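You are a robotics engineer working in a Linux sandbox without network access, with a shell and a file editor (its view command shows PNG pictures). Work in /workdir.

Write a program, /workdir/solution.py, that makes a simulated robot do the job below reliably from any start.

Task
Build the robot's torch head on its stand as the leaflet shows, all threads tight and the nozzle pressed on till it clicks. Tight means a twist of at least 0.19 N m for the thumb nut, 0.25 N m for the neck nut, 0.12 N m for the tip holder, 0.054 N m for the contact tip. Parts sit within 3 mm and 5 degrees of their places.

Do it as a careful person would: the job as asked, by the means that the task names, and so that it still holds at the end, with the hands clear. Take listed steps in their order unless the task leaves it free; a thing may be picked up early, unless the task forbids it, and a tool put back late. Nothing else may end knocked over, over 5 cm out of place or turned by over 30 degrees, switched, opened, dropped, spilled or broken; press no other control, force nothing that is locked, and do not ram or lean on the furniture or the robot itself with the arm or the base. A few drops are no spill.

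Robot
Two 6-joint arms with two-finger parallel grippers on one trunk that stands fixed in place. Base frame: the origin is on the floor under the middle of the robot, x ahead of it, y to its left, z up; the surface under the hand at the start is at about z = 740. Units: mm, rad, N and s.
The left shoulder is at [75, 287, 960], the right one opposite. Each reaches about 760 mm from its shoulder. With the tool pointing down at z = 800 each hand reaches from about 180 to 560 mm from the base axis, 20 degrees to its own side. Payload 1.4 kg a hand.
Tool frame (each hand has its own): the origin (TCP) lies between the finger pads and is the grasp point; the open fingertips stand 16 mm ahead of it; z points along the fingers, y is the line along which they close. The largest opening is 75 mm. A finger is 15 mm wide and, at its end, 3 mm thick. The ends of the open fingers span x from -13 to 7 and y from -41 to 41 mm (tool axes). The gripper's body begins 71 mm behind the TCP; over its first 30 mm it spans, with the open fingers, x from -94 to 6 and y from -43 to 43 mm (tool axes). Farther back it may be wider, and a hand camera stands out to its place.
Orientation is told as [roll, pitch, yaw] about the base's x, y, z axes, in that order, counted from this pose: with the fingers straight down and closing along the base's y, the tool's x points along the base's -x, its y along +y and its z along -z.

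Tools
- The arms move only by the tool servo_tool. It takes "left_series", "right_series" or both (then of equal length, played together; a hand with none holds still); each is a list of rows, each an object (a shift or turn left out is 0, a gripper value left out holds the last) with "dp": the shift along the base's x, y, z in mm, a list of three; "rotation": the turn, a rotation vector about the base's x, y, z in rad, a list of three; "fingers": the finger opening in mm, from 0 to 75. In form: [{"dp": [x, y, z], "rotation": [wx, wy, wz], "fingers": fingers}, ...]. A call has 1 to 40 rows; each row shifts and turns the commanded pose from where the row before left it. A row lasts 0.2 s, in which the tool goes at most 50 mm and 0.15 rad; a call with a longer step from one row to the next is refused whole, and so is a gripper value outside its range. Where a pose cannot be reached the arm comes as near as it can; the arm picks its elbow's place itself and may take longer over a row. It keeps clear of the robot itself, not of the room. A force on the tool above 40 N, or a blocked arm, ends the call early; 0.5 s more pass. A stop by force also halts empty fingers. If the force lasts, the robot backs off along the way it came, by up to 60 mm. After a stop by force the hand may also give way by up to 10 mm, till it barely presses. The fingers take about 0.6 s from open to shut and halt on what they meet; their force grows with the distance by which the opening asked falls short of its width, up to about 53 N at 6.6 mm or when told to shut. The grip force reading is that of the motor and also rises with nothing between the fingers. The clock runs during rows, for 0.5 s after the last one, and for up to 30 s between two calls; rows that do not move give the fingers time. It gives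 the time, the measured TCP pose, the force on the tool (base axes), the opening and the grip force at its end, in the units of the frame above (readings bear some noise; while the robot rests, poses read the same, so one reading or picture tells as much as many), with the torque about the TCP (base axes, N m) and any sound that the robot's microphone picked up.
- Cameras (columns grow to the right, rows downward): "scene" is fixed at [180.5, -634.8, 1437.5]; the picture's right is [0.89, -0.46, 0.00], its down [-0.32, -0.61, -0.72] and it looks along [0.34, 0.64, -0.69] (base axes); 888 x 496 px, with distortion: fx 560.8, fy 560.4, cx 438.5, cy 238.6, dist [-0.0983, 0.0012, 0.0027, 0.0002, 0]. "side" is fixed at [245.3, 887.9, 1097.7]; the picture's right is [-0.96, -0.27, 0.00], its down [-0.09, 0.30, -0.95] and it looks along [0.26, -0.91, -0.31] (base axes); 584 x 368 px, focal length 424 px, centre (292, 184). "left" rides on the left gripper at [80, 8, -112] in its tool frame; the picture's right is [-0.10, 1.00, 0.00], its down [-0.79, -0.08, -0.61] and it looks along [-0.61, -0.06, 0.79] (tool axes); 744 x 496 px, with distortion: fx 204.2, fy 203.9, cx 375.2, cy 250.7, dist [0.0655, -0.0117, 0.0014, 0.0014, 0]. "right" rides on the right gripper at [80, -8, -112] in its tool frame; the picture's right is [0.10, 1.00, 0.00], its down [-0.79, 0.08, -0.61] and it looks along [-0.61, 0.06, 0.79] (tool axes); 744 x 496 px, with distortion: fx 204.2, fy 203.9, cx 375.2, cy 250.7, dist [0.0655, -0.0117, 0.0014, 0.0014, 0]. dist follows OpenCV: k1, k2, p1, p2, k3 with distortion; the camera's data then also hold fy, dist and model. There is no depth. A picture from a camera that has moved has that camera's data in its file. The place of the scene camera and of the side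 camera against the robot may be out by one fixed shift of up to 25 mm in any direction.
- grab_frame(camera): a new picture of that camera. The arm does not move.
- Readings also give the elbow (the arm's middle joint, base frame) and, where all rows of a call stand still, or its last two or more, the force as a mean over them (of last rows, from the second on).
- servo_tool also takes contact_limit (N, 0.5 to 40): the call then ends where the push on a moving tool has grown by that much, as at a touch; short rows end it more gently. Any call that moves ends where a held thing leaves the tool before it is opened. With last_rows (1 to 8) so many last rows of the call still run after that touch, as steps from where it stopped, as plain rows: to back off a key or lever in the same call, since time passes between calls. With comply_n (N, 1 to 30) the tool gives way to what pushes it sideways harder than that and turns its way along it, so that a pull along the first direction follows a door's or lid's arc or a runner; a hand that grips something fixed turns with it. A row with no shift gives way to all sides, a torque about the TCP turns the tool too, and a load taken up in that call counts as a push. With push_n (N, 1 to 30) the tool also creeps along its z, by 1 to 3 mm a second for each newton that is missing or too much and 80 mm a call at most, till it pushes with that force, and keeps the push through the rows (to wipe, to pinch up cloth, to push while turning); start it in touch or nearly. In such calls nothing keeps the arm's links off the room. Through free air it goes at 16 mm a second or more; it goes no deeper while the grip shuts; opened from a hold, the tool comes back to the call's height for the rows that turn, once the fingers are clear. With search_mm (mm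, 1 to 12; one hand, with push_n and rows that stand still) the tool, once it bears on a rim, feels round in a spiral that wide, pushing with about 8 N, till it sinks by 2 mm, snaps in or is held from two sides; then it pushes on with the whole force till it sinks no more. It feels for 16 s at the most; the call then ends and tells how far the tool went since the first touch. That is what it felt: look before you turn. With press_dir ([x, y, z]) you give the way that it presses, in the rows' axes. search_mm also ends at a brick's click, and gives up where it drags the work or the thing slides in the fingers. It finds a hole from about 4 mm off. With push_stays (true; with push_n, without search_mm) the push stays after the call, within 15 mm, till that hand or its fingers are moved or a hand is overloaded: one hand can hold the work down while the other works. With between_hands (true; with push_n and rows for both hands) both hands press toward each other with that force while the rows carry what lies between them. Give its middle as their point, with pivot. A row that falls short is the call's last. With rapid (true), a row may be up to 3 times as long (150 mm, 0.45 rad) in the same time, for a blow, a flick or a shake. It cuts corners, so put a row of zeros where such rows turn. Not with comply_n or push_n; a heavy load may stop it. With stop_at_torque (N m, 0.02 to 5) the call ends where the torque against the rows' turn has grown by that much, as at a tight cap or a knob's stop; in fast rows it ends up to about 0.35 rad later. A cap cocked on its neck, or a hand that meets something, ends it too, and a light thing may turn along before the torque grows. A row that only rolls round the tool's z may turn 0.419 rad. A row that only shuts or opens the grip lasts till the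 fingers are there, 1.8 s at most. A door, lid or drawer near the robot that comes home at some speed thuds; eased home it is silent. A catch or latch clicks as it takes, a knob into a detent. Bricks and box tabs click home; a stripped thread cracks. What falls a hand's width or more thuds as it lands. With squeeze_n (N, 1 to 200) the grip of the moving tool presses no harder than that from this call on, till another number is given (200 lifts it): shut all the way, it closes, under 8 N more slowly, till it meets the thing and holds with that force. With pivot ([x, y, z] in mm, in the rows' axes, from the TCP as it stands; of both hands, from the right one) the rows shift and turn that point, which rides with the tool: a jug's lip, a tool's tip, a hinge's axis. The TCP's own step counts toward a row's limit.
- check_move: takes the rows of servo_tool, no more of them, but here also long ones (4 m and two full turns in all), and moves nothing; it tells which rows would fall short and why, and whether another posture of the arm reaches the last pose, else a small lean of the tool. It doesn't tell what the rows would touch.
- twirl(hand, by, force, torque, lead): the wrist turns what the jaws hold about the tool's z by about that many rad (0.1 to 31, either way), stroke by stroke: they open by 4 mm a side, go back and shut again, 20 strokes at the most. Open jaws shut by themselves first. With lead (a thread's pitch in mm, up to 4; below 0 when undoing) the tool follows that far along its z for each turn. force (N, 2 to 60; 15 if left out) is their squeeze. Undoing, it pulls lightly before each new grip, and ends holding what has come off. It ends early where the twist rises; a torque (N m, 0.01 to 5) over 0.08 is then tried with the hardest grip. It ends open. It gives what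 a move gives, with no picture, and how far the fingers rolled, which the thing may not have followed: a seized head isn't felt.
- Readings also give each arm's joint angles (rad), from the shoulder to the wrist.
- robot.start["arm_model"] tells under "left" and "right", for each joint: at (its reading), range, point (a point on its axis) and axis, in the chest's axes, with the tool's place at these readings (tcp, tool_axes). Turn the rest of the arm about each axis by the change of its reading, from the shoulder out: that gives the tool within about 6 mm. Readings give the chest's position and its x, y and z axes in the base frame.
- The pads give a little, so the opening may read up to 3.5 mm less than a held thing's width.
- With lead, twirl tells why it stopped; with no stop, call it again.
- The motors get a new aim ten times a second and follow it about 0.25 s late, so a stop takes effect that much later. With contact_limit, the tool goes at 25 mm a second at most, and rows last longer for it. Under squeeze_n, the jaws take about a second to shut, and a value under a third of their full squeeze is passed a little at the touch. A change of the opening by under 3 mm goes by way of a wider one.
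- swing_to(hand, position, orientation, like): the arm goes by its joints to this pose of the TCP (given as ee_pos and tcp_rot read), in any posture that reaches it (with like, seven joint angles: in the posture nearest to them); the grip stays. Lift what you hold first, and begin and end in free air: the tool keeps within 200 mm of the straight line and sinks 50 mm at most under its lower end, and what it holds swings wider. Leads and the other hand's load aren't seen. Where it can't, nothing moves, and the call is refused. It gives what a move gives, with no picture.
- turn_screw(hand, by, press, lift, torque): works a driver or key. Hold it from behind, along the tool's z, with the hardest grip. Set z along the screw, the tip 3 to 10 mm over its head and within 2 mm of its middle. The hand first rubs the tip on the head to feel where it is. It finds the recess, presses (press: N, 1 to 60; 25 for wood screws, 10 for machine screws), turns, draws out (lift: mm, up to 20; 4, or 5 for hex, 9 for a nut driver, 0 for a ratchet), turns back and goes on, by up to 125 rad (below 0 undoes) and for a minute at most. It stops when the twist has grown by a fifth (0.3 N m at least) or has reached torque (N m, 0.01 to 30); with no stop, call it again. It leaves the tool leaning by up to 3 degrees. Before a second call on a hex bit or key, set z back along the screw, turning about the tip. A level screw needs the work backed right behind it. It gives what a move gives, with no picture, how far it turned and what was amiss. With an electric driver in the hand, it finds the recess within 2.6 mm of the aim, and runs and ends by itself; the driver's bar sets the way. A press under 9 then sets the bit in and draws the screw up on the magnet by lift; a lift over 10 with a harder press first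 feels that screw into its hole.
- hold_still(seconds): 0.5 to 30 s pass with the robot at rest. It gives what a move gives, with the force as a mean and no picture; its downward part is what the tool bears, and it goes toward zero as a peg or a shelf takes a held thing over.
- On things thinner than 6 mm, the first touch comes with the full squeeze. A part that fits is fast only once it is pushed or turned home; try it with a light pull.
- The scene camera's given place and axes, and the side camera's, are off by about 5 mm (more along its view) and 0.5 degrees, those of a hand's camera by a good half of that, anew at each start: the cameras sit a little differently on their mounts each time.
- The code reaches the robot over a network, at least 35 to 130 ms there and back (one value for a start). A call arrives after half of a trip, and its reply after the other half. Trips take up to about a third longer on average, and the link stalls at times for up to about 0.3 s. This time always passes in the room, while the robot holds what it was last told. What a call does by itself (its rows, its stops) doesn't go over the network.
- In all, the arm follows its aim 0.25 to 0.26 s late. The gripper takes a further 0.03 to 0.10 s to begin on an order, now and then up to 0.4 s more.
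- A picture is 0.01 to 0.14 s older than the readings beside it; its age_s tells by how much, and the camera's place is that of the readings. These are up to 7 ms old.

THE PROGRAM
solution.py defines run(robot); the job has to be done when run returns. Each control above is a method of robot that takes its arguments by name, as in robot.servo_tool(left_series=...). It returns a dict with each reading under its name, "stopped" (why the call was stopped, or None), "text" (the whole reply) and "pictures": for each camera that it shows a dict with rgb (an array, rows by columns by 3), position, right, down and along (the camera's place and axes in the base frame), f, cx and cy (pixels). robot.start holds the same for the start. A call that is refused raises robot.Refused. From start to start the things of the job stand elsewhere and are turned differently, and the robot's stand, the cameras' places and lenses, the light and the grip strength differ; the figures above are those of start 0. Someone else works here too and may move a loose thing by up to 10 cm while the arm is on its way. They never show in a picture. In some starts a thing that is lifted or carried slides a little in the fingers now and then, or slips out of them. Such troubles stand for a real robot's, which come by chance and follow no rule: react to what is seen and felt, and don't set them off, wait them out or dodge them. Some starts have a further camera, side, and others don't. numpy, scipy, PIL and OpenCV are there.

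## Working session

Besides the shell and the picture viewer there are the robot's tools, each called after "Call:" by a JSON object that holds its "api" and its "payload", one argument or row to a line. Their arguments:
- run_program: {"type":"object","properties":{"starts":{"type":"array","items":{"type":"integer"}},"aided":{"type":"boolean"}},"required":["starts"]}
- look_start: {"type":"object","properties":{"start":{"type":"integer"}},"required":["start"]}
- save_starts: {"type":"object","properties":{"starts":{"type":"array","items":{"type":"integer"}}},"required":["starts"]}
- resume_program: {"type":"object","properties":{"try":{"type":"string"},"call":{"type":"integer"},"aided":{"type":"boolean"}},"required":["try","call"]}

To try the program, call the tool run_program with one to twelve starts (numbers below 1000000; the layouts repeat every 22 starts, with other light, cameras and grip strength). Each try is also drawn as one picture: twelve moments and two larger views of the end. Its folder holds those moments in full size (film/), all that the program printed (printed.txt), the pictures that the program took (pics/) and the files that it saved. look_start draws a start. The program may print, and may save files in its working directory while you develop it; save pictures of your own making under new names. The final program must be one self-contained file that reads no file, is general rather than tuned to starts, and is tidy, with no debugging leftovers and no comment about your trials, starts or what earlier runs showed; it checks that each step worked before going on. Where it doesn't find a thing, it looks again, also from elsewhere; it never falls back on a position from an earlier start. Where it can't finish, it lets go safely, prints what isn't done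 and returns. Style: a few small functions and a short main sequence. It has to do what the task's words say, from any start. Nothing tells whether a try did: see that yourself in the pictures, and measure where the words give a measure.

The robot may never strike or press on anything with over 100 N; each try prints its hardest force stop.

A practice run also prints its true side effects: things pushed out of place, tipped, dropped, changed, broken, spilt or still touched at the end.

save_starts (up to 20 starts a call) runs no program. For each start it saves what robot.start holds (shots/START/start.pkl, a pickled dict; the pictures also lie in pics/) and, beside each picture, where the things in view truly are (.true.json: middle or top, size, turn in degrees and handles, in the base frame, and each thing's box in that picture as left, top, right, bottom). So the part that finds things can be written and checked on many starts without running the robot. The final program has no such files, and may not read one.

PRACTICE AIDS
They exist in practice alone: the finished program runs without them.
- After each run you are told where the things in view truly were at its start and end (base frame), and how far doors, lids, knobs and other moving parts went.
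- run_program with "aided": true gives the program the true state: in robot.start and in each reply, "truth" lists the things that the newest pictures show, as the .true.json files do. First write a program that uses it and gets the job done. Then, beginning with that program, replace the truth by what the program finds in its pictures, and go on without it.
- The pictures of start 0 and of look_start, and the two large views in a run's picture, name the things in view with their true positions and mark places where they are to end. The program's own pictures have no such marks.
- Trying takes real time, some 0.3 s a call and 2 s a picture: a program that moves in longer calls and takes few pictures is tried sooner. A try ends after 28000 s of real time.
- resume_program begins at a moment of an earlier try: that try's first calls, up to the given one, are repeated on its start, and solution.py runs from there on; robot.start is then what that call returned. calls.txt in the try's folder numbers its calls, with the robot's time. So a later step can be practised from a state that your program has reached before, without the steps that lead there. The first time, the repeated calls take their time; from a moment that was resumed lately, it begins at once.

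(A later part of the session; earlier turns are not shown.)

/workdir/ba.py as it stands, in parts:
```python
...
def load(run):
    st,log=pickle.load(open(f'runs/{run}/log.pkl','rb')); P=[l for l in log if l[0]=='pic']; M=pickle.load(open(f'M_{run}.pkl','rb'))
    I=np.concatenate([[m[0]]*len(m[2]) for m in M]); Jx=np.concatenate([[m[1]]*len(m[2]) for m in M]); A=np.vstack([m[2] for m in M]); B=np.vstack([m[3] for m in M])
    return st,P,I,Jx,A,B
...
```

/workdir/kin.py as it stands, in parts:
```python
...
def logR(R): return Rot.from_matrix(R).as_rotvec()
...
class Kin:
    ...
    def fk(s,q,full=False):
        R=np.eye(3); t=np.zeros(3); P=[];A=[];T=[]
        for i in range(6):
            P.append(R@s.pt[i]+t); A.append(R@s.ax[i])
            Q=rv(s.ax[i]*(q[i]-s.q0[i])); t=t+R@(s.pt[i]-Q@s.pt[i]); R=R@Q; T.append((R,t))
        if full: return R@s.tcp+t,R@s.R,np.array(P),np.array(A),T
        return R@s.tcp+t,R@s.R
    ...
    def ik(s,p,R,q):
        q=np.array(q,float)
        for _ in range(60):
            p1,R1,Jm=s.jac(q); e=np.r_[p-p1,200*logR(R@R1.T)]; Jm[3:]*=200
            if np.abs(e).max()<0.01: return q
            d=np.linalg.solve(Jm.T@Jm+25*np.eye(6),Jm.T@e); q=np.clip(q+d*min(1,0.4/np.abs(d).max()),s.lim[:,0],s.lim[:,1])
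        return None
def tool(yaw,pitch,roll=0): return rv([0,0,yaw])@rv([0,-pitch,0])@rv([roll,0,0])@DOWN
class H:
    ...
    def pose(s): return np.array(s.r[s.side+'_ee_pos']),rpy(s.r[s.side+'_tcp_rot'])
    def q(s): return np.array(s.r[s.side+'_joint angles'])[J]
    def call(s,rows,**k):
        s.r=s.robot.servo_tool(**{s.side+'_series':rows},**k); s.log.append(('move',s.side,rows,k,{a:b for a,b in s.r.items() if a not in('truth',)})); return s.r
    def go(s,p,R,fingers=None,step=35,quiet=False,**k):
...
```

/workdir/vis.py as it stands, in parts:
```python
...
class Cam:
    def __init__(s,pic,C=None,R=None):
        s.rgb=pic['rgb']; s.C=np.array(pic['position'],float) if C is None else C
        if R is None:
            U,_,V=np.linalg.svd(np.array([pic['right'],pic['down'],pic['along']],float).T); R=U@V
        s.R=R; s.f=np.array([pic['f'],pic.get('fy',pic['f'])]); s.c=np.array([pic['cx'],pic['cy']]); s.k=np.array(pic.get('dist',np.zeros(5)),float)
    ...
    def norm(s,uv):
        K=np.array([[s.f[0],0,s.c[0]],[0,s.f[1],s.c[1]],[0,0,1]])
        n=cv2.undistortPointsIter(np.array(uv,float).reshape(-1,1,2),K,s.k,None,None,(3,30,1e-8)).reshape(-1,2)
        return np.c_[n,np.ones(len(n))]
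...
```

View /workdir/v/a.png

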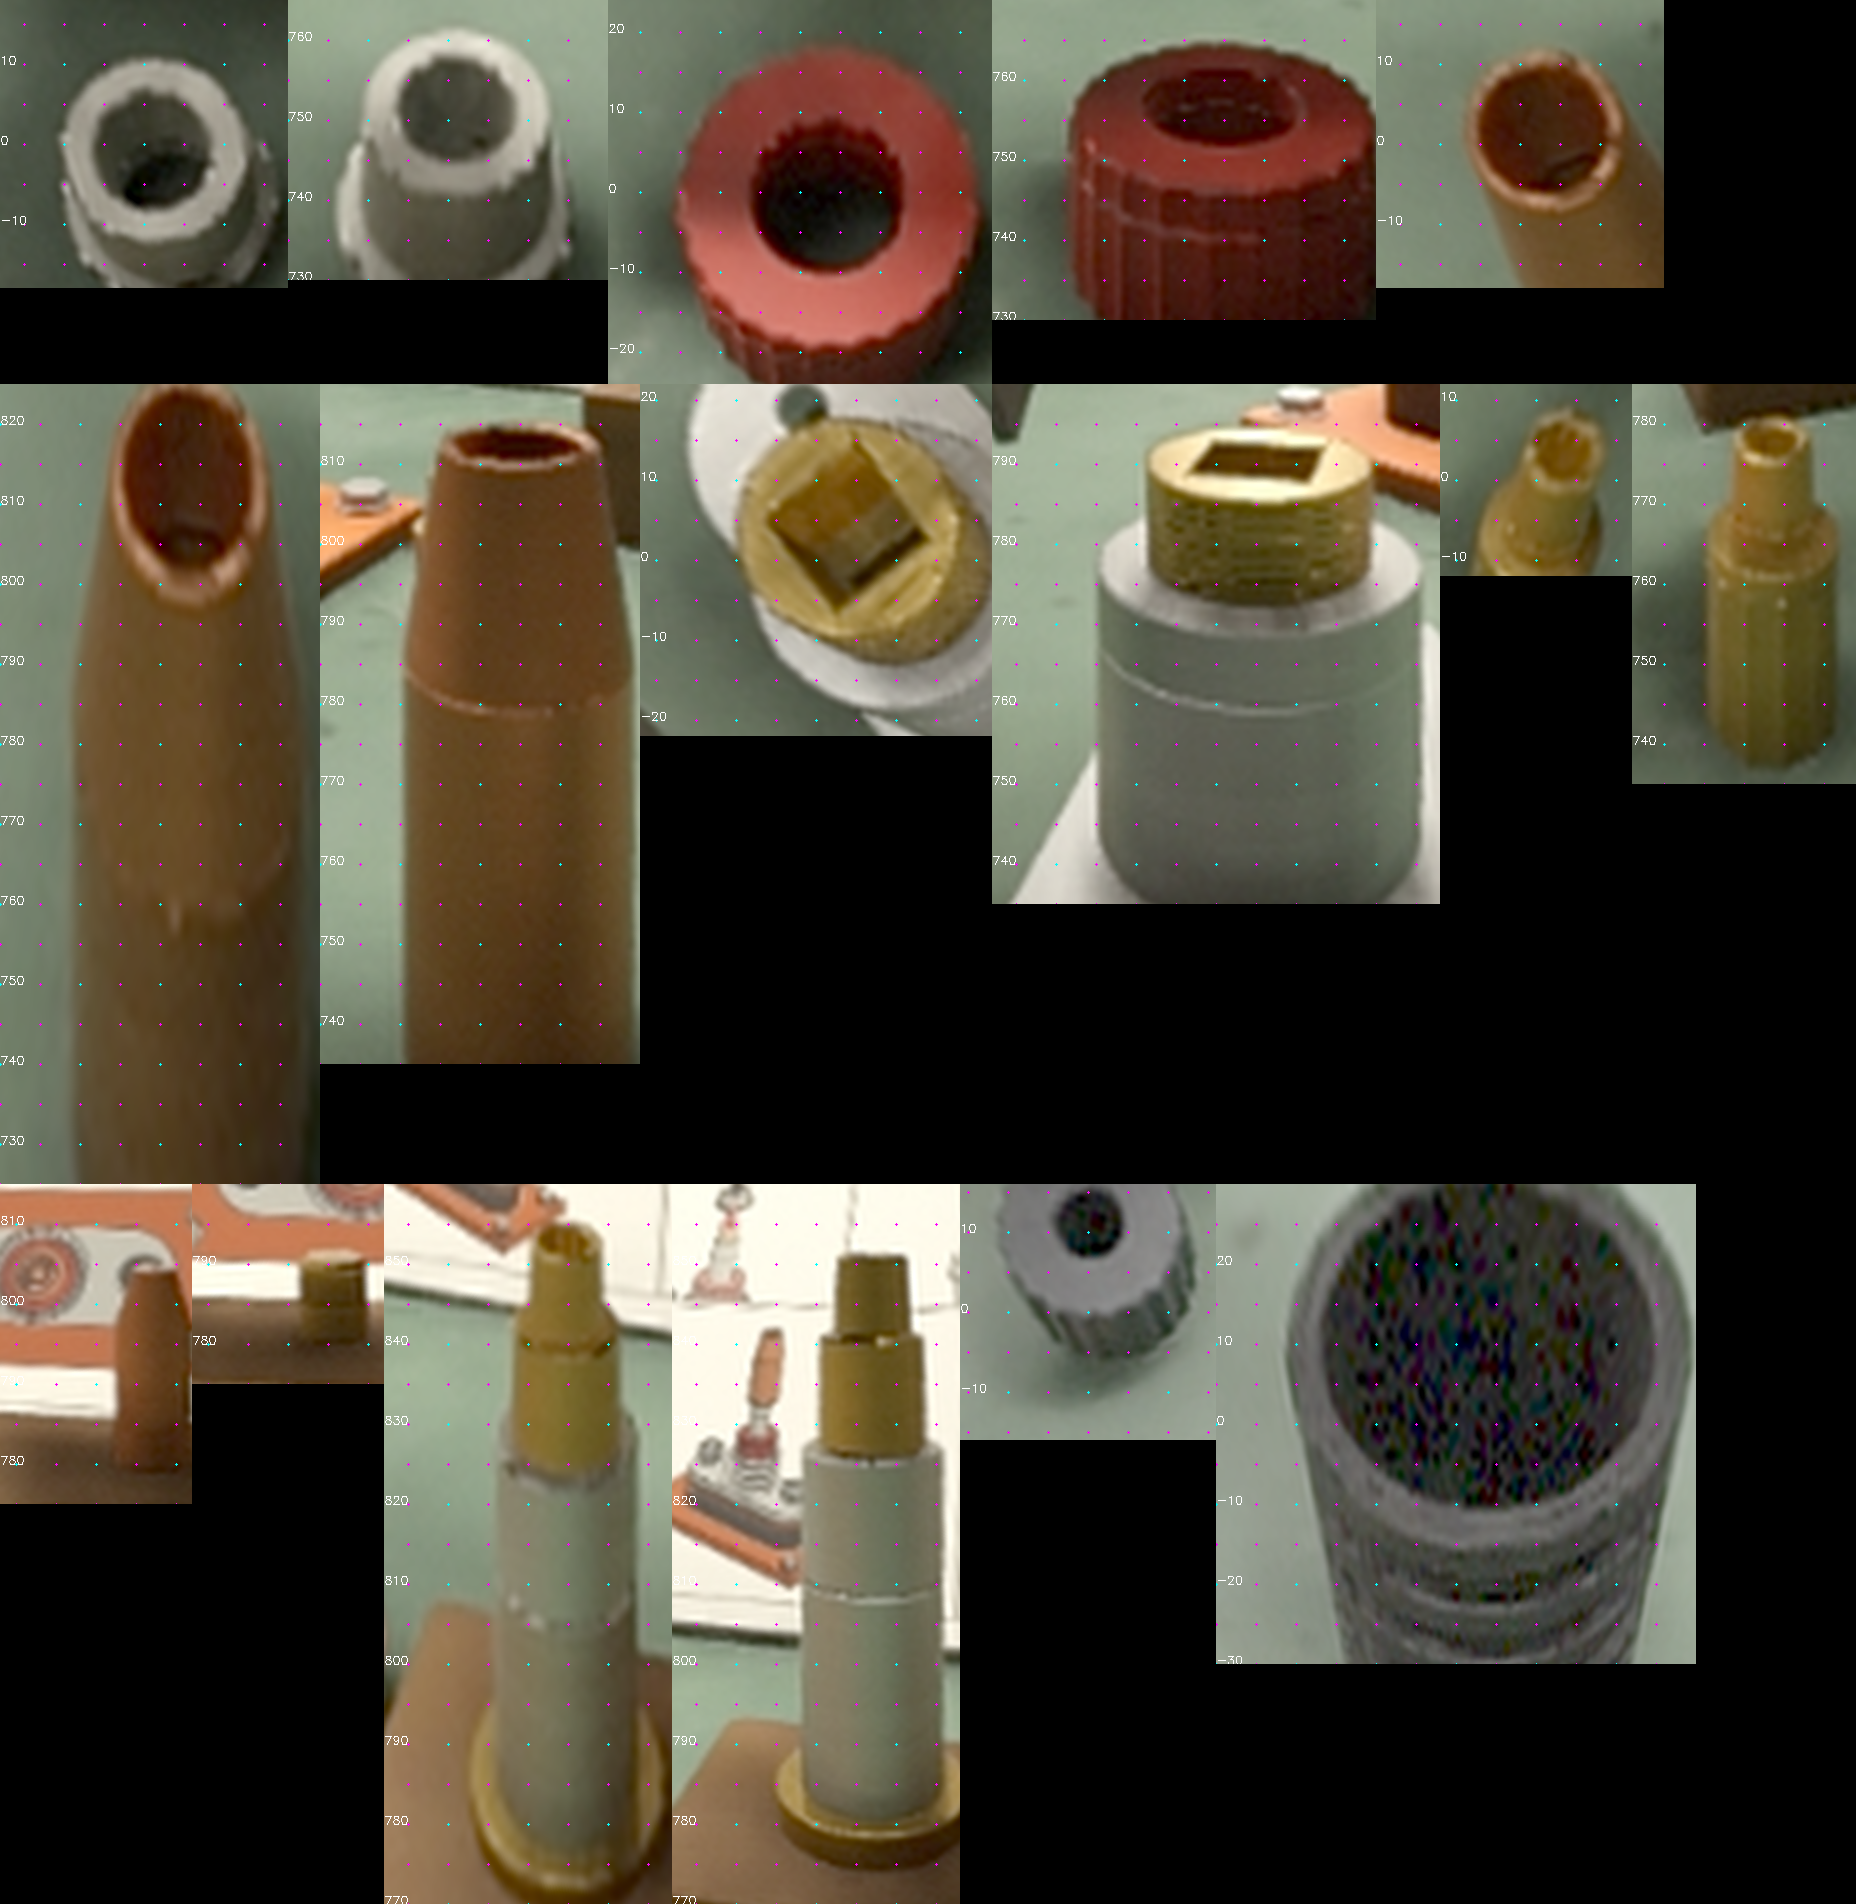

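```bash
cd /workdir
cat kin.py > solution.py; cat >> solution.py <<'E'
def run(robot):
    log=[]
    R=H(robot,'right',log); L=H(robot,'left',log)
    L.go([260,450,980],tool(0,0))
    out=[]
    cp,cR=Kin(robot.start['arm_model']['right']).fk(R.k.q0)
    def cmd(q,wait=3):
        nonlocal cp,cR
        p,T=R.k.fk(q); d=p-cp; w=logR(T@cR.T); n=int(max(np.linalg.norm(d)/30,np.linalg.norm(w)/0.1))+1
        R.call([{'dp':(d/n).tolist(),'rotation':(w/n).tolist()}]*n+[{}]*wait); cp,cR=p,T
        out.append((q.copy(),R.k.ik(*R.pose(),R.q()),R.pose()[0],R.r['right_mean force']))
    for p,T in (([470,-80,900],tool(0.5,0.6)),([350,-300,880],tool(0,0.1))):
        q0=R.k.ik(np.array(p),T,R.q()); cmd(q0)
        x=0
        for s,n in ((1,12),(-1,20),(1,20),(-1,12)):
            for i in range(n):
                x+=s*np.radians(0.1); cmd(q0+x*np.array([1,1.3,1,1.5,1.5,1.5]))
    pickle.dump((robot.start,out),open('log.pkl','wb'))
E
```

```text
(no output)
```

Call:
{"api": "run_program", "payload": {
  "starts": [2]
}}

```text
start 2: the program ran to its end; ended at 182 s after 131 calls; force stops 0; side effects: none; picture: runs/006_start2/film.png
truly, at the start (base frame, mm): insulating plate middle [276.0, 270.0, 745.0], turned 108.0 degrees; torch body middle [542.0, 234.0, 766.0], turned 31.0 degrees; rubber boot middle [641.0, 386.0, 755.0], turned 47.0 degrees; torch neck middle [570.0, -105.0, 808.0], turned -90.0 degrees; wire liner middle [570.0, -165.0, 768.0], turned -90.0 degrees; insulator sleeve middle [421.0, -171.0, 747.0], turned -28.0 degrees; gas diffuser middle [563.0, 102.0, 746.0], turned -148.0 degrees; thumb nut middle [582.0, 495.0, 749.0], turned -35.0 degrees; thumb nut middle [391.0, 100.0, 749.0], turned 23.0 degrees; neck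 nut middle [493.0, -252.0, 749.0], turned 111.0 degrees; tip holder middle [492.0, -79.0, 758.0], turned 58.0 degrees; contact tip middle [570.0, -220.0, 791.0], turned -90.0 degrees; gas nozzle middle [368.0, -26.0, 777.0], turned 160.0 degrees
truly, at the end (base frame, mm): insulating plate middle [276.0, 270.0, 745.0], turned 108.0 degrees; torch body middle [542.0, 234.0, 766.0], turned 31.0 degrees; rubber boot middle [641.0, 386.0, 755.0], turned 47.0 degrees; torch neck middle [570.0, -105.0, 808.0], turned -90.0 degrees; wire liner middle [570.0, -165.0, 768.0], turned -90.0 degrees; insulator sleeve middle [421.0, -171.0, 747.0], turned -28.0 degrees; gas diffuser middle [563.0, 102.0, 746.0], turned -148.0 degrees; thumb nut middle [582.0, 495.0, 749.0], turned -35.0 degrees; thumb nut middle [391.0, 100.0, 749.0], turned 23.0 degrees; neck nut middle [493.0, -252.0, 749.0], turned 111.0 degrees; tip holder middle [492.0, -79.0, 758.0], turned 58.0 degrees; contact tip middle [570.0, -220.0, 791.0], turned -90.0 degrees; gas nozzle middle [368.0, -26.0, 777.0], turned 160.0 degrees
left go [260 450 980] err [-0.4  2.3  0.3] [ 0.    0.29 -0.57] None [2.8, 1.2, 0.3] 0.8
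```

```bash
cd /workdir; python3 -c "import matplotlib" ; cat > plot.py <<'E'
import numpy as np, cv2
def plot(series,size=(420,300),title=''):
    im=np.full((size[1],size[0],3),255,np.uint8); X=np.concatenate([s[0] for s in series]); Y=np.concatenate([s[1] for s in series])
    x0,x1,y0,y1=X.min(),X.max()+1e-9,Y.min(),Y.max()+1e-9
    for k,(x,y) in enumerate(series):
        p=np.c_[45+(np.array(x)-x0)/(x1-x0)*(size[0]-55),size[1]-20-(np.array(y)-y0)/(y1-y0)*(size[1]-40)].astype(np.int32)
        col=[(200,0,0),(0,0,220),(0,150,0),(150,0,150),(0,150,200),(90,90,90)][k%6]; cv2.polylines(im,[p],False,col,1)
        for q in p: cv2.circle(im,tuple(map(int,q)),2,col,-1)
    for t,o in((f'{y1:.2f}',(0,22)),(f'{y0:.2f}',(0,size[1]-20)),(f'{x0:.2f}',(40,size[1]-4)),(f'{x1:.2f}',(size[0]-55,size[1]-4)),(title,(120,12))): cv2.putText(im,t,o,0,0.42,(0,0,0),1)
    return im
E
python3 - <<'E'
import pickle,glob
from plot import *
st,o=pickle.load(open(sorted(glob.glob('runs/*/log.pkl'))[-1],'rb'))
c=np.degrees([a[0] for a in o]); q=np.degrees([a[1] for a in o])
ims=[plot([(c[s:s+65,j]-c[s,j],q[s:s+65,j]-c[s,j]) for s in (0,65)],title=f'j{j+1}') for j in range(6)]
cv2.imwrite('v/a.png',np.vstack([np.hstack(ims[:3]),np.hstack(ims[3:])]))
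for s in (0,65): print((c-q)[s+26:s+33].mean(0).round(2),(c-q)[s+46:s+53].mean(0).round(2))
E
```

```text
[ 0.03 -0.11 -0.13 -0.44 -0.28 -0.51] [ 0.15  0.33 -0.16  0.53  0.46  0.58]
[ 0.02 -0.21  0.12 -0.56 -0.44 -0.55] [0.04 0.11 0.08 0.19 0.29 0.6 ]Traceback (most recent call last):
  File "<string>", line 1, in <module>
    import matplotlib
ModuleNotFoundError: No module named 'matplotlib'
```

View /workdir/v/a.png

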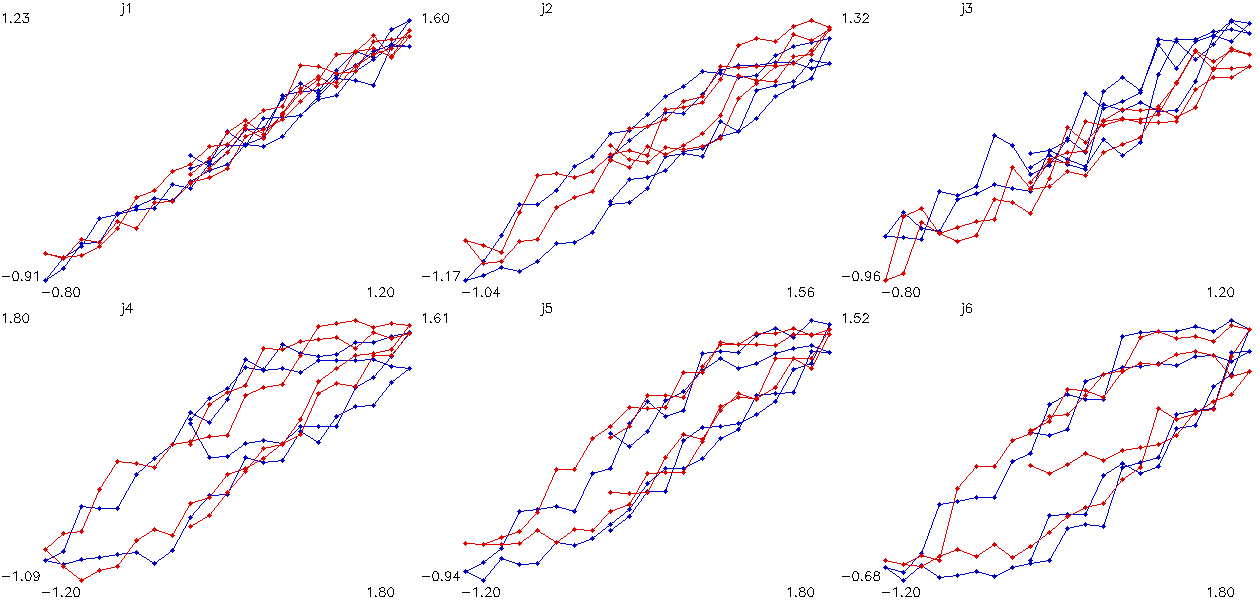

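```bash
mkdir -p /workdir/src; cd /workdir/src; cat > a_geom.py <<'E'
"""Builds the robot torch head on its stand, in the order of the leaflet.

Lengths are mm and angles rad. A pose is a pair (position, rotation matrix) in the bench's frame.
"""
import cv2
import numpy as np
from scipy import ndimage
from scipy.spatial.transform import Rotation

TABLE = 740.0
UP = np.array([0.0, 0.0, 1.0])
DOWN = np.diag([-1.0, 1.0, -1.0])
JOINTS = [0, 1, 3, 4, 5, 6]
norm = np.linalg.norm


class Trouble(Exception):
    """A step that did not work out."""


# ---------------------------------------------------------------- geometry

def turn(vector):
    return cv2.Rodrigues(np.asarray(vector, float))[0]


def turn_between(a, b):
    """The rotation vector that takes the axes a to the axes b."""
    return Rotation.from_matrix(b @ np.swapaxes(a, -1, -2)).as_rotvec()


def tool_axes(yaw, pitch):
    """Fingers that close along a level line and lean from straight down toward the heading yaw."""
    return turn([0, 0, yaw]) @ turn([0, -pitch, 0]) @ DOWN


def gap(a, b):
    """The shift and the turn from pose a to pose b, as six numbers."""
    return np.r_[b[0] - a[0], turn_between(a[1], b[1])]


def moved(pose, step):
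    return pose[0] + step[:3], turn(step[3:]) @ pose[1]


def shifted(pose, shift):
    return pose[0] + shift, pose[1]


def attach(pose, local):
    return pose[0] + pose[1] @ local[0], pose[1] @ local[1]


def inverse(pose):
    return -pose[1].T @ pose[0], pose[1].T


def line(a, b, mm, rad):
    """Poses from a (left out) to b, at most so far apart."""
    step = gap(a, b)
    n = int(max(norm(step[:3]) / mm, norm(step[3:]) / rad)) + 1
    return [moved(a, step * (i + 1) / n) for i in range(n)]


def wrapped(angle, period=2 * np.pi):
    return (angle + period / 2) % period - period / 2


def derivative(function, x, step=1e-4):
    """The value of a function of a vector, and its Jacobian."""
    value = function(x)
    return value, np.stack([(function(x + step * e) - value) / step for e in np.eye(len(x))], -1)


# ---------------------------------------------------------------- pictures

class View:
    """A picture with the pose of its camera."""

    def __init__(self, picture):
        self.rgb = np.asarray(picture["rgb"], np.float32)
        axes = np.array([picture["right"], picture["down"], picture["along"]], float).T
        self.pose = np.array(picture["position"], float), Rotation.from_matrix(axes).as_matrix()
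        self.focal = np.array([picture["f"], picture.get("fy", picture["f"])])
        self.centre = np.array([picture["cx"], picture["cy"]])
        self.dist = np.array(picture.get("dist", np.zeros(5)), float)

    def project(self, points):
        q = (points - self.pose[0]) @ self.pose[1]
        depth = np.maximum(q[..., 2], 1e-3)
        x, y = q[..., 0] / depth, q[..., 1] / depth
        r2 = x * x + y * y
        k1, k2, p1, p2, _ = self.dist
        gain = 1 + r2 * (k1 + r2 * k2)
        pixels = np.stack([x * gain + 2 * p1 * x * y + p2 * (r2 + 2 * x * x),
                           y * gain + 2 * p2 * x * y + p1 * (r2 + 2 * y * y)], -1) * self.focal + self.centre
        pixels[r2 > 4.2] = -1e4
        return pixels

    def sight(self, points):
        """Directions to points in the camera's axes, at unit depth."""
        q = (points - self.pose[0]) @ self.pose[1]
        return q / q[..., 2:]


def sample(image, pixels, outside=0):
    """The image's values at pixels of any shape."""
    flat = pixels.reshape(-1, 2).astype(np.float32)
    padded = np.vstack([flat, np.zeros((1024 - len(flat) % 1024, 2), np.float32)]).reshape(-1, 1024, 2)
    values = cv2.remap(image, padded, None, cv2.INTER_LINEAR, borderValue=(outside,) * 4)
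    return values.reshape(-1, *image.shape[2:])[:len(flat)].reshape(pixels.shape[:-1] + image.shape[2:])


def blur(image, sigma):
    return cv2.GaussianBlur(image, (0, 0), sigma)


def disc(radius):
    return cv2.getStructuringElement(cv2.MORPH_ELLIPSE, (2 * radius + 1,) * 2)
E
cd ..; cat > t5.py <<'E'
import pickle,cv2,numpy as np
ims=[]
for s in range(40):
    d=pickle.load(open(f'shots/{s}/start.pkl','rb'))
    o=[]
    for c in('left','right'):
        p=d['pictures'][c]; im=p['rgb'].astype(np.float32); t=im[100:200,150:600].reshape(-1,3); m=np.median(t,0)
        g=im.sum(2)/3; hp=(g-cv2.GaussianBlur(g,(0,0),1))[100:200,150:600]
        o.append(f"{m.astype(int)} gr {np.log(m[1]/m[0]):.2f} gb {np.log(m[1]/m[2]):.2f} n {1.48*np.median(abs(hp)):.1f} f {p['f']:.0f} {p['rgb'].shape[:2]} k {p['dist'][0]:.2f}")
    if s%3==0: print(s,*o)
    ims.append(cv2.resize(d['pictures']['left']['rgb'][::-1,::-1,::-1],(248,165),interpolation=cv2.INTER_AREA))
cv2.imwrite('v/a.png',np.vstack([np.hstack(ims[i:i+8]) for i in range(0,40,8)]))
E
python3 t5.py
```

```text
0 [75 88 70] gr 0.16 gb 0.23 n 0.7 f 204 (496, 744) k 0.07 [ 89 105  80] gr 0.17 gb 0.27 n 0.8 f 204 (496, 744) k 0.07
3 [73 82 60] gr 0.12 gb 0.31 n 0.7 f 204 (496, 744) k 0.07 [80 89 66] gr 0.11 gb 0.30 n 0.7 f 204 (496, 744) k 0.07
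6 [100 114  88] gr 0.13 gb 0.26 n 0.8 f 204 (496, 744) k 0.07 [55 77 66] gr 0.34 gb 0.15 n 0.6 f 204 (496, 744) k 0.07
9 [79 87 63] gr 0.10 gb 0.32 n 0.6 f 204 (496, 744) k 0.07 [68 75 56] gr 0.10 gb 0.29 n 0.6 f 204 (496, 744) k 0.07
12 [82 91 67] gr 0.10 gb 0.31 n 0.8 f 204 (496, 744) k 0.07 [81 92 66] gr 0.13 gb 0.33 n 0.7 f 204 (496, 744) k 0.07
15 [58 69 52] gr 0.17 gb 0.28 n 0.7 f 204 (496, 744) k 0.07 [83 95 74] gr 0.14 gb 0.25 n 0.7 f 204 (496, 744) k 0.07
18 [79 93 68] gr 0.16 gb 0.31 n 0.7 f 204 (496, 744) k 0.07 [78 81 63] gr 0.04 gb 0.25 n 0.7 f 204 (496, 744) k 0.07
21 [77 87 64] gr 0.12 gb 0.31 n 0.6 f 204 (496, 744) k 0.07 [73 85 66] gr 0.15 gb 0.25 n 0.6 f 204 (496, 744) k 0.07
24 [68 79 58] gr 0.15 gb 0.31 n 0.7 f 204 (496, 744) k 0.07 [78 87 65] gr 0.11 gb 0.29 n 0.6 f 204 (496, 744) k 0.07
27 [ 89 101  76] gr 0.13 gb 0.28 n 0.8 f 204 (496, 744) k 0.07 [67 74 54] gr 0.10 gb 0.32 n 0.6 f 204 (496, 744) k 0.07
30 [ 96 106  80] gr 0.10 gb 0.28 n 0.8 f 204 (496, 744) k 0.07 [83 88 64] gr 0.06 gb 0.32 n 0.7 f 204 (496, 744) k 0.07
33 [65 74 54] gr 0.13 gb 0.32 n 0.6 f 204 (496, 744) k 0.07 [ 89 100  74] gr 0.12 gb 0.30 n 0.6 f 204 (496, 744) k 0.07
36 [71 81 60] gr 0.13 gb 0.30 n 0.7 f 204 (496, 744) k 0.07 [65 74 57] gr 0.13 gb 0.26 n 0.6 f 204 (496, 744) k 0.07
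39 [84 93 71] gr 0.10 gb 0.27 n 0.7 f 204 (496, 744) k 0.07 [76 91 72] gr 0.18 gb 0.23 n 0.6 f 204 (496, 744) k 0.07
```

View /workdir/v/a.png

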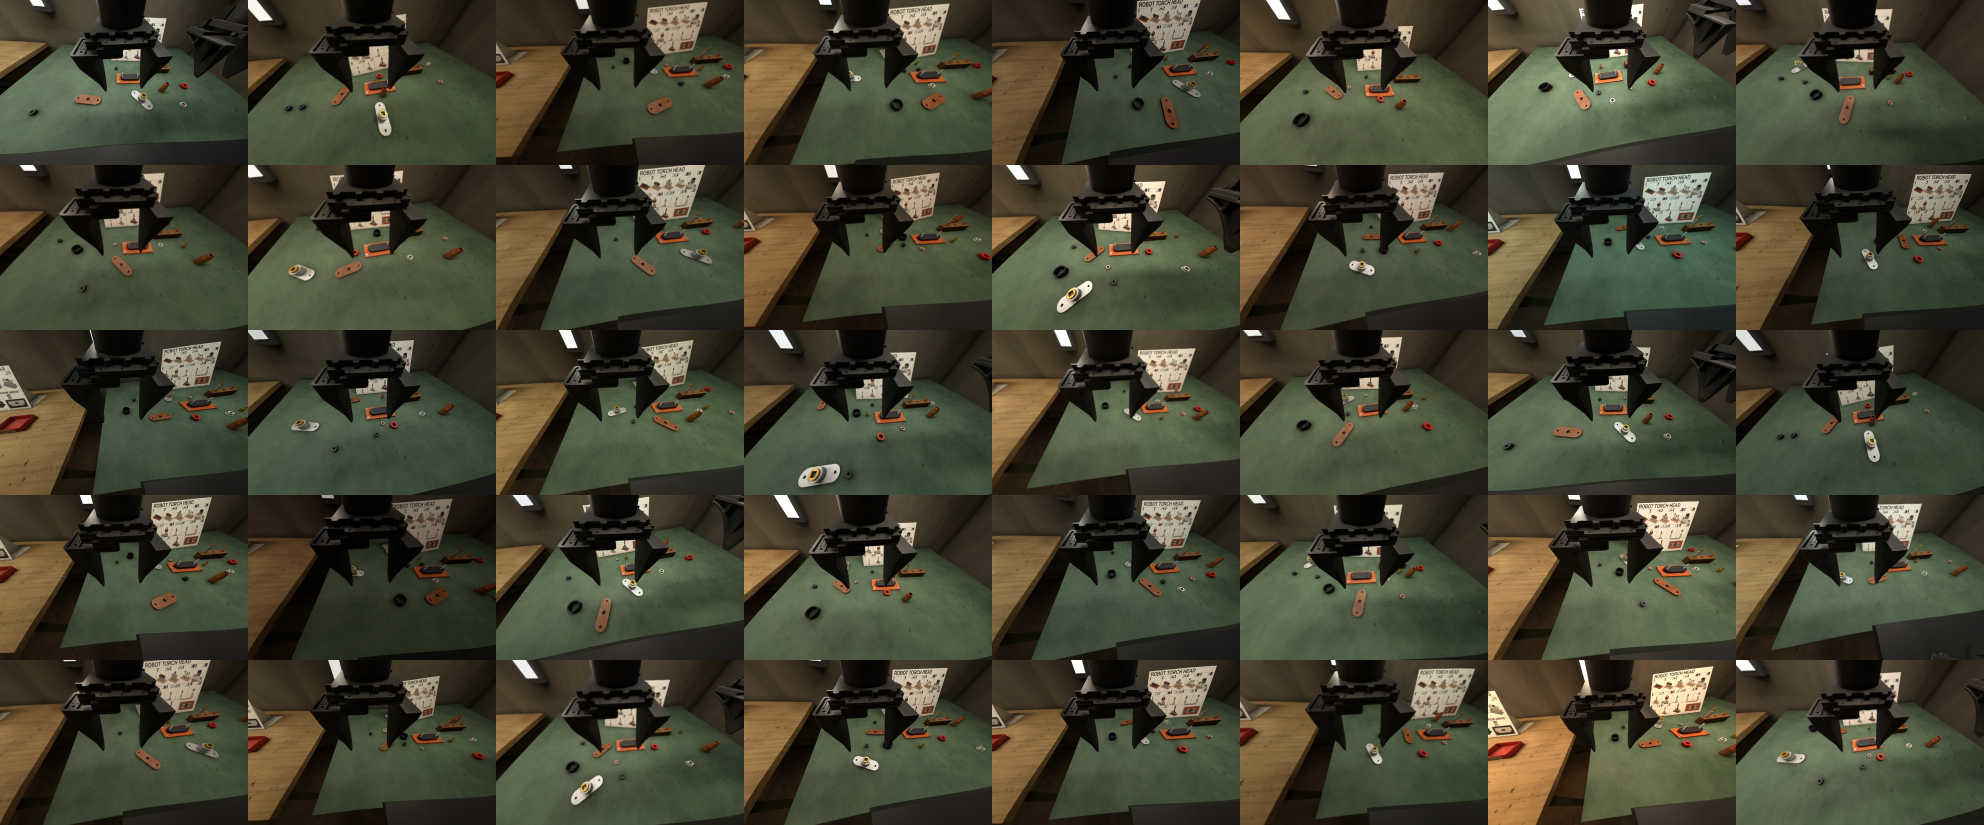

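```bash
cd /workdir/src; cat > b_arm.py <<'E'


# ---------------------------------------------------------------- the arms

# An arm's errors: joint zeros, camera shift and turn, base shift and tilt, sag of joints 2 to 5 per N m.
ERROR_SPREAD = np.r_[[0.03] * 6, [2.5] * 3, [0.005] * 3, [3.0] * 3, [0.015] * 2, 0.001, 0.002, 0.006, 0.015]
LINK_WEIGHTS = np.array([14.4, 9.6, 4.6, 3.9, 6.9])
STICKING = np.radians([0.03, 0.15, 0.03, 0.42, 0.35, 0.5])
FULL_OPEN = 75.0


class Chain:
    """An arm's kinematics, as its motors read them and as they truly are."""

    def __init__(self, model, chest):
        self.zero = np.array(model["at"])[JOINTS]
        self.range = np.array(model["range"])[JOINTS]
        self.points = np.array(model["point"])[JOINTS] + chest
        self.axes = np.array(model["axis"])[JOINTS]
        self.axes /= norm(self.axes, axis=1, keepdims=True)
        self.tool = np.array(model["tcp"]) + chest, Rotation.from_matrix(np.transpose(model["tool_axes"])).as_matrix()
        self.base = self.points[0]

    def forward(self, q):
        """The tool's pose, and a point and the direction of each joint's axis."""
        shift, axes, points, directions = np.zeros(3), np.eye(3), np.empty((6, 3)), np.empty((6, 3))
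        for i in range(6):
            points[i], directions[i] = axes @ self.points[i] + shift, axes @ self.axes[i]
            axes = axes @ turn(self.axes[i] * (q[i] - self.zero[i]))
            shift = points[i] - axes @ self.points[i]
        return attach((shift, axes), self.tool), points, directions

    def true_pose(self, q, errors):
        tool, points, directions = self.forward(q)
        masses = np.vstack([(points[1:4] + points[2:5]) / 2, points[5], tool[0] + tool[1] @ [-40, 0, -90]])
        sag = np.zeros(6)
        for i in range(1, 5):
            lever = LINK_WEIGHTS[i - 1:] @ (masses[i - 1:] - points[i]) / 1000
            sag[i] = errors[16 + i] * (lever[0] * directions[i, 1] - lever[1] * directions[i, 0])
        position, axes = self.forward(q + errors[:6] + sag)[0]
        tilt = turn(np.r_[errors[15:17], 0])
        return tilt @ (position - self.base) + self.base + errors[12:15], tilt @ axes

    def solve(self, pose, q, errors=None):
        """Joint angles near q that reach the pose (the true one, if errors are given), or None."""
        scale = np.array([1, 1, 1, 200, 200, 200])
        for _ in range(30):
            tool, points, directions = self.forward(q)
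            miss = gap(tool if errors is None else self.true_pose(q, errors), pose) * scale
            if np.abs(miss).max() < 0.02:
                return q
            slope = np.vstack([np.cross(directions, tool[0] - points).T, 200 * directions.T])
            step = np.linalg.solve(slope.T @ slope + 9 * np.eye(6), slope.T @ miss)
            q = np.clip(q + step * min(1, 0.5 / np.abs(step).max()), *self.range.T)
        return None


class Arm:
    """One arm, told and asked in true poses."""

    def __init__(self, robot, side):
        self.robot, self.side, self.sign = robot, side, 1 if side == "left" else -1
        self.chain = Chain(robot.start["arm_model"][side], np.array(robot.start["chest position"]))
        self.errors = np.zeros(len(ERROR_SPREAD))
        self.mount = None
        self.offset = np.zeros(6)
        self.held = None
        self.note(robot.start)
        self.aim = self.q

    def note(self, reply):
        self.reply = reply
        axes = Rotation.from_euler("xyz", self.read("tcp_rot")).as_matrix() @ DOWN
        self.read_pose = self.read("ee_pos"), axes
        coarse = self.read("joint angles")[JOINTS]
        fine = self.chain.solve(self.read_pose, coarse)
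        self.q = coarse if fine is None else fine

    def read(self, name):
        return np.array(self.reply[f"{self.side}_{name}"], float)

    @property
    def pose(self):
        return moved(self.chain.true_pose(self.q, self.errors), self.offset)

    def joints_for(self, pose, near=None):
        return self.chain.solve(moved(pose, -self.offset), self.q if near is None else near, self.errors)

    def camera_pose(self, tool, errors):
        return attach(tool, (self.mount[0] + errors[6:9], turn(errors[9:12]) @ self.mount[1]))

    def send(self, aims, wait=0, fingers=None, **options):
        """Leads the command through these joint angles, then rests for some rows."""
        rows, last = [], self.chain.forward(self.aim)[0]
        for q in aims:
            for pose in line(last, self.chain.forward(q)[0], 45, 0.14):
                step, last = gap(last, pose), pose
                rows.append({"dp": step[:3].tolist(), "rotation": step[3:].tolist()})
            self.aim = q
        rows += [{"dp": [0, 0, 0]} for _ in range(wait)]
        if fingers is not None:
            rows[0]["fingers"] = float(fingers)
        for first in range(0, len(rows), 40):
            self.note(self.robot.servo_tool(**{f"{self.side}_series": rows[first:first + 40]}, **options))
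            if self.reply["stopped"]:
                self.aim = self.q
                break
        return self.reply["stopped"]

    def follow(self, poses, wait=3, **options):
        """Goes through true poses, a row for each, ahead of each joint by what its friction holds back."""
        aims, q = [], self.q
        for pose in poses:
            last, q = q, self.joints_for(pose, q)
            if q is None:
                raise Trouble(f"the {self.side} arm does not reach {pose[0].round()}")
            aims.append(q + STICKING * np.clip((q - last) / 0.002, -1, 1))
        return self.send(aims, wait, **options)

    def go(self, pose, mm=30, rad=0.1, **options):
        return self.follow(line(self.pose, pose, mm, rad), **options)

    def look(self):
        """A picture from the hand, placed by the kinematics."""
        view = View(self.robot.grab_frame(camera=self.side)["pictures"][self.side])
        if self.mount is None:
            self.mount = attach(inverse(self.read_pose), view.pose)
        q = self.chain.solve(attach(view.pose, inverse(self.mount)), self.q)
        view.arm, view.q, view.opening = self, self.q if q is None else q, float(self.read("opening"))
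        view.pose = self.camera_pose(moved(self.chain.true_pose(view.q, self.errors), self.offset), self.errors)
        return view
E
cat > dev.py <<'E'


# ---- development harness (not part of the final program)
import pickle, time, sys, os, traceback, copyreg
np.set_printoptions(precision=2, suppress=True, linewidth=200)
class Recorder:
    def __init__(s, robot, calls=0):
        s._r = robot; s.start = robot.start; s.Refused = robot.Refused; s.n = calls; s.log = [('start', {}, robot.start)]
    def __getattr__(s, name):
        if name.startswith('_'): raise AttributeError(name)
        def call(**k):
            r = getattr(s._r, name)(**k); s.n += 1; s.log.append((name, k, r)); return r
        return call
    def __reduce__(s): return (type(None), ())
    def save(s): pickle.dump(s.log, open('log.pkl', 'wb'))
E
cd ..; cat > exp_survey.py <<'E'
SURVEY = [(300, 480, 990, 0.5, -0.1), (470, 540, 950, 1.0, 0.25), (620, 480, 930, -0.2, 0.6), (540, 330, 950, 0.5, 0.0),
          (430, 380, 920, -0.8, 0.7), (360, 250, 1000, -0.2, -0.1), (330, 90, 930, -1.3, 0.15), (470, 110, 950, 0.3, 0.15),
          (570, 60, 930, -0.7, 0.65), (560, 230, 940, -1.0, 0.25)]
def run(robot):
    robot=Recorder(robot)
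    arms=[Arm(robot,s) for s in('left','right')]
    park=lambda a:(np.array([260.,480*a.sign,980]),tool_axes(0.5*a.sign,0))
    for a in arms: a.go(park(a))
    for a in arms:
        for x,y,z,yaw,pitch in SURVEY:
            try:
                p=(np.array([x,y*a.sign,z],float),tool_axes(yaw*a.sign,pitch))
                st=a.go(p); a.look(); e=gap(p,a.pose)
                if st or norm(e[:3])>6: print(a.side,x,y,st,e[:3],np.degrees(e[3:]))
            except Trouble as e: print(e)
        a.go(park(a))
    robot.save()
E
cat src/a_geom.py src/b_arm.py src/dev.py exp_survey.py > solution.py
python3 - <<'E'
exec(open('solution.py').read())
class R: start=pickle.load(open('shots/0/start.pkl','rb'))
for s in('left','right'):
  a=Arm(R,s)
  for x,y,z,yaw,pitch in SURVEY:
    q=a.joints_for((np.array([x,y*a.sign,z],float),tool_axes(yaw*a.sign,pitch)))
    if s=='left' or q is None: print(q)
E
```

```text
[-0.62  0.37  1.36  1.51  1.58 -0.12]
[-0.53  0.83  0.76  1.33  1.68  0.46]
None
None
[-0.39  0.23  1.86  0.75  0.93 -1.09]
None
[ 0.69  0.3   1.66  1.06  1.49 -0.6 ]
[0.41 0.81 0.79 1.43 1.67 0.7 ]
[ 0.41  0.78  1.03  0.7   1.39 -0.24]
None
None
None
None
None
```

```bash
cd /workdir; python3 - <<'E'
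exec(open('solution.py').read())
class R: start=pickle.load(open('shots/0/start.pkl','rb'))
a=Arm(R,'left')
for dy in (0,0.8):
  print('rel yaw',dy)
  for z in (755,800,850,900,950,1000):
    o=[]
    for pitch in (0,10,20,30,35,40,45,50,60):
        q=np.array([0,0.6,1.2,0.8,1.57,0]); best=0
        for r in range(340,780,6):
            q2=a.joints_for((np.array([60+r,300,z],float),tool_axes(dy,np.radians(pitch))),q)
            if q2 is not None: best=r;q=q2
            elif best: break
        o.append(f'{pitch}:{best}')
    print(z,*o)
E
```

```text
rel yaw 0
755 0:490 10:532 20:574 30:616 35:634 40:652 45:670 50:688 60:718
800 0:484 10:526 20:568 30:610 35:634 40:652 45:670 50:688 60:718
850 0:472 10:514 20:556 30:598 35:622 40:646 45:664 50:682 60:718
900 0:448 10:496 20:544 30:586 35:610 40:628 45:652 50:670 60:712
950 0:412 10:472 20:520 30:568 35:592 40:610 45:634 50:658 60:700
1000 0:352 10:430 20:490 30:538 35:562 40:586 45:610 50:634 60:682
rel yaw 0.8
755 0:502 10:532 20:562 30:586 35:604 40:616 45:628 50:640 60:664
800 0:496 10:526 20:556 30:586 35:598 40:610 45:628 50:640 60:664
850 0:484 10:514 20:544 30:574 35:592 40:604 45:616 50:634 60:658
900 0:460 10:496 20:526 30:556 35:574 40:592 45:604 50:622 60:652
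950 0:424 10:472 20:508 30:538 35:556 40:568 45:586 50:604 60:634
1000 0:364 10:424 20:472 30:508 35:526 40:544 45:562 50:580 60:616
```

```bash
cd /workdir
python3 - <<'E'
import re
s=open('exp_survey.py').read()
s='''SURVEY = [(300, 480, 990, 0.5, -0.1), (470, 540, 950, 1.0, 0.25), (600, 480, 930, -0.2, 0.7), (510, 330, 930, 0.7, 0.1),
          (430, 380, 920, -0.8, 0.7), (340, 250, 990, -0.2, -0.05), (330, 90, 930, -1.3, 0.15), (470, 110, 940, 0.3, 0.15),
          (570, 60, 930, -0.7, 0.65), (540, 230, 930, -1.0, 0.25)]
'''+s[s.index('def run'):]
open('exp_survey.py','w').write(s)
E
cat src/a_geom.py src/b_arm.py src/dev.py exp_survey.py > solution.py
python3 - <<'E'
exec(open('solution.py').read())
class R: start=pickle.load(open('shots/0/start.pkl','rb'))
for s in('left','right'):
  a=Arm(R,s)
  for x,y,z,yaw,pitch in SURVEY:
    q=a.joints_for((np.array([x,y*a.sign,z],float),tool_axes(yaw*a.sign,pitch)))
    if q is None: print(s,x,y)
E
```

```text
(no output)
```

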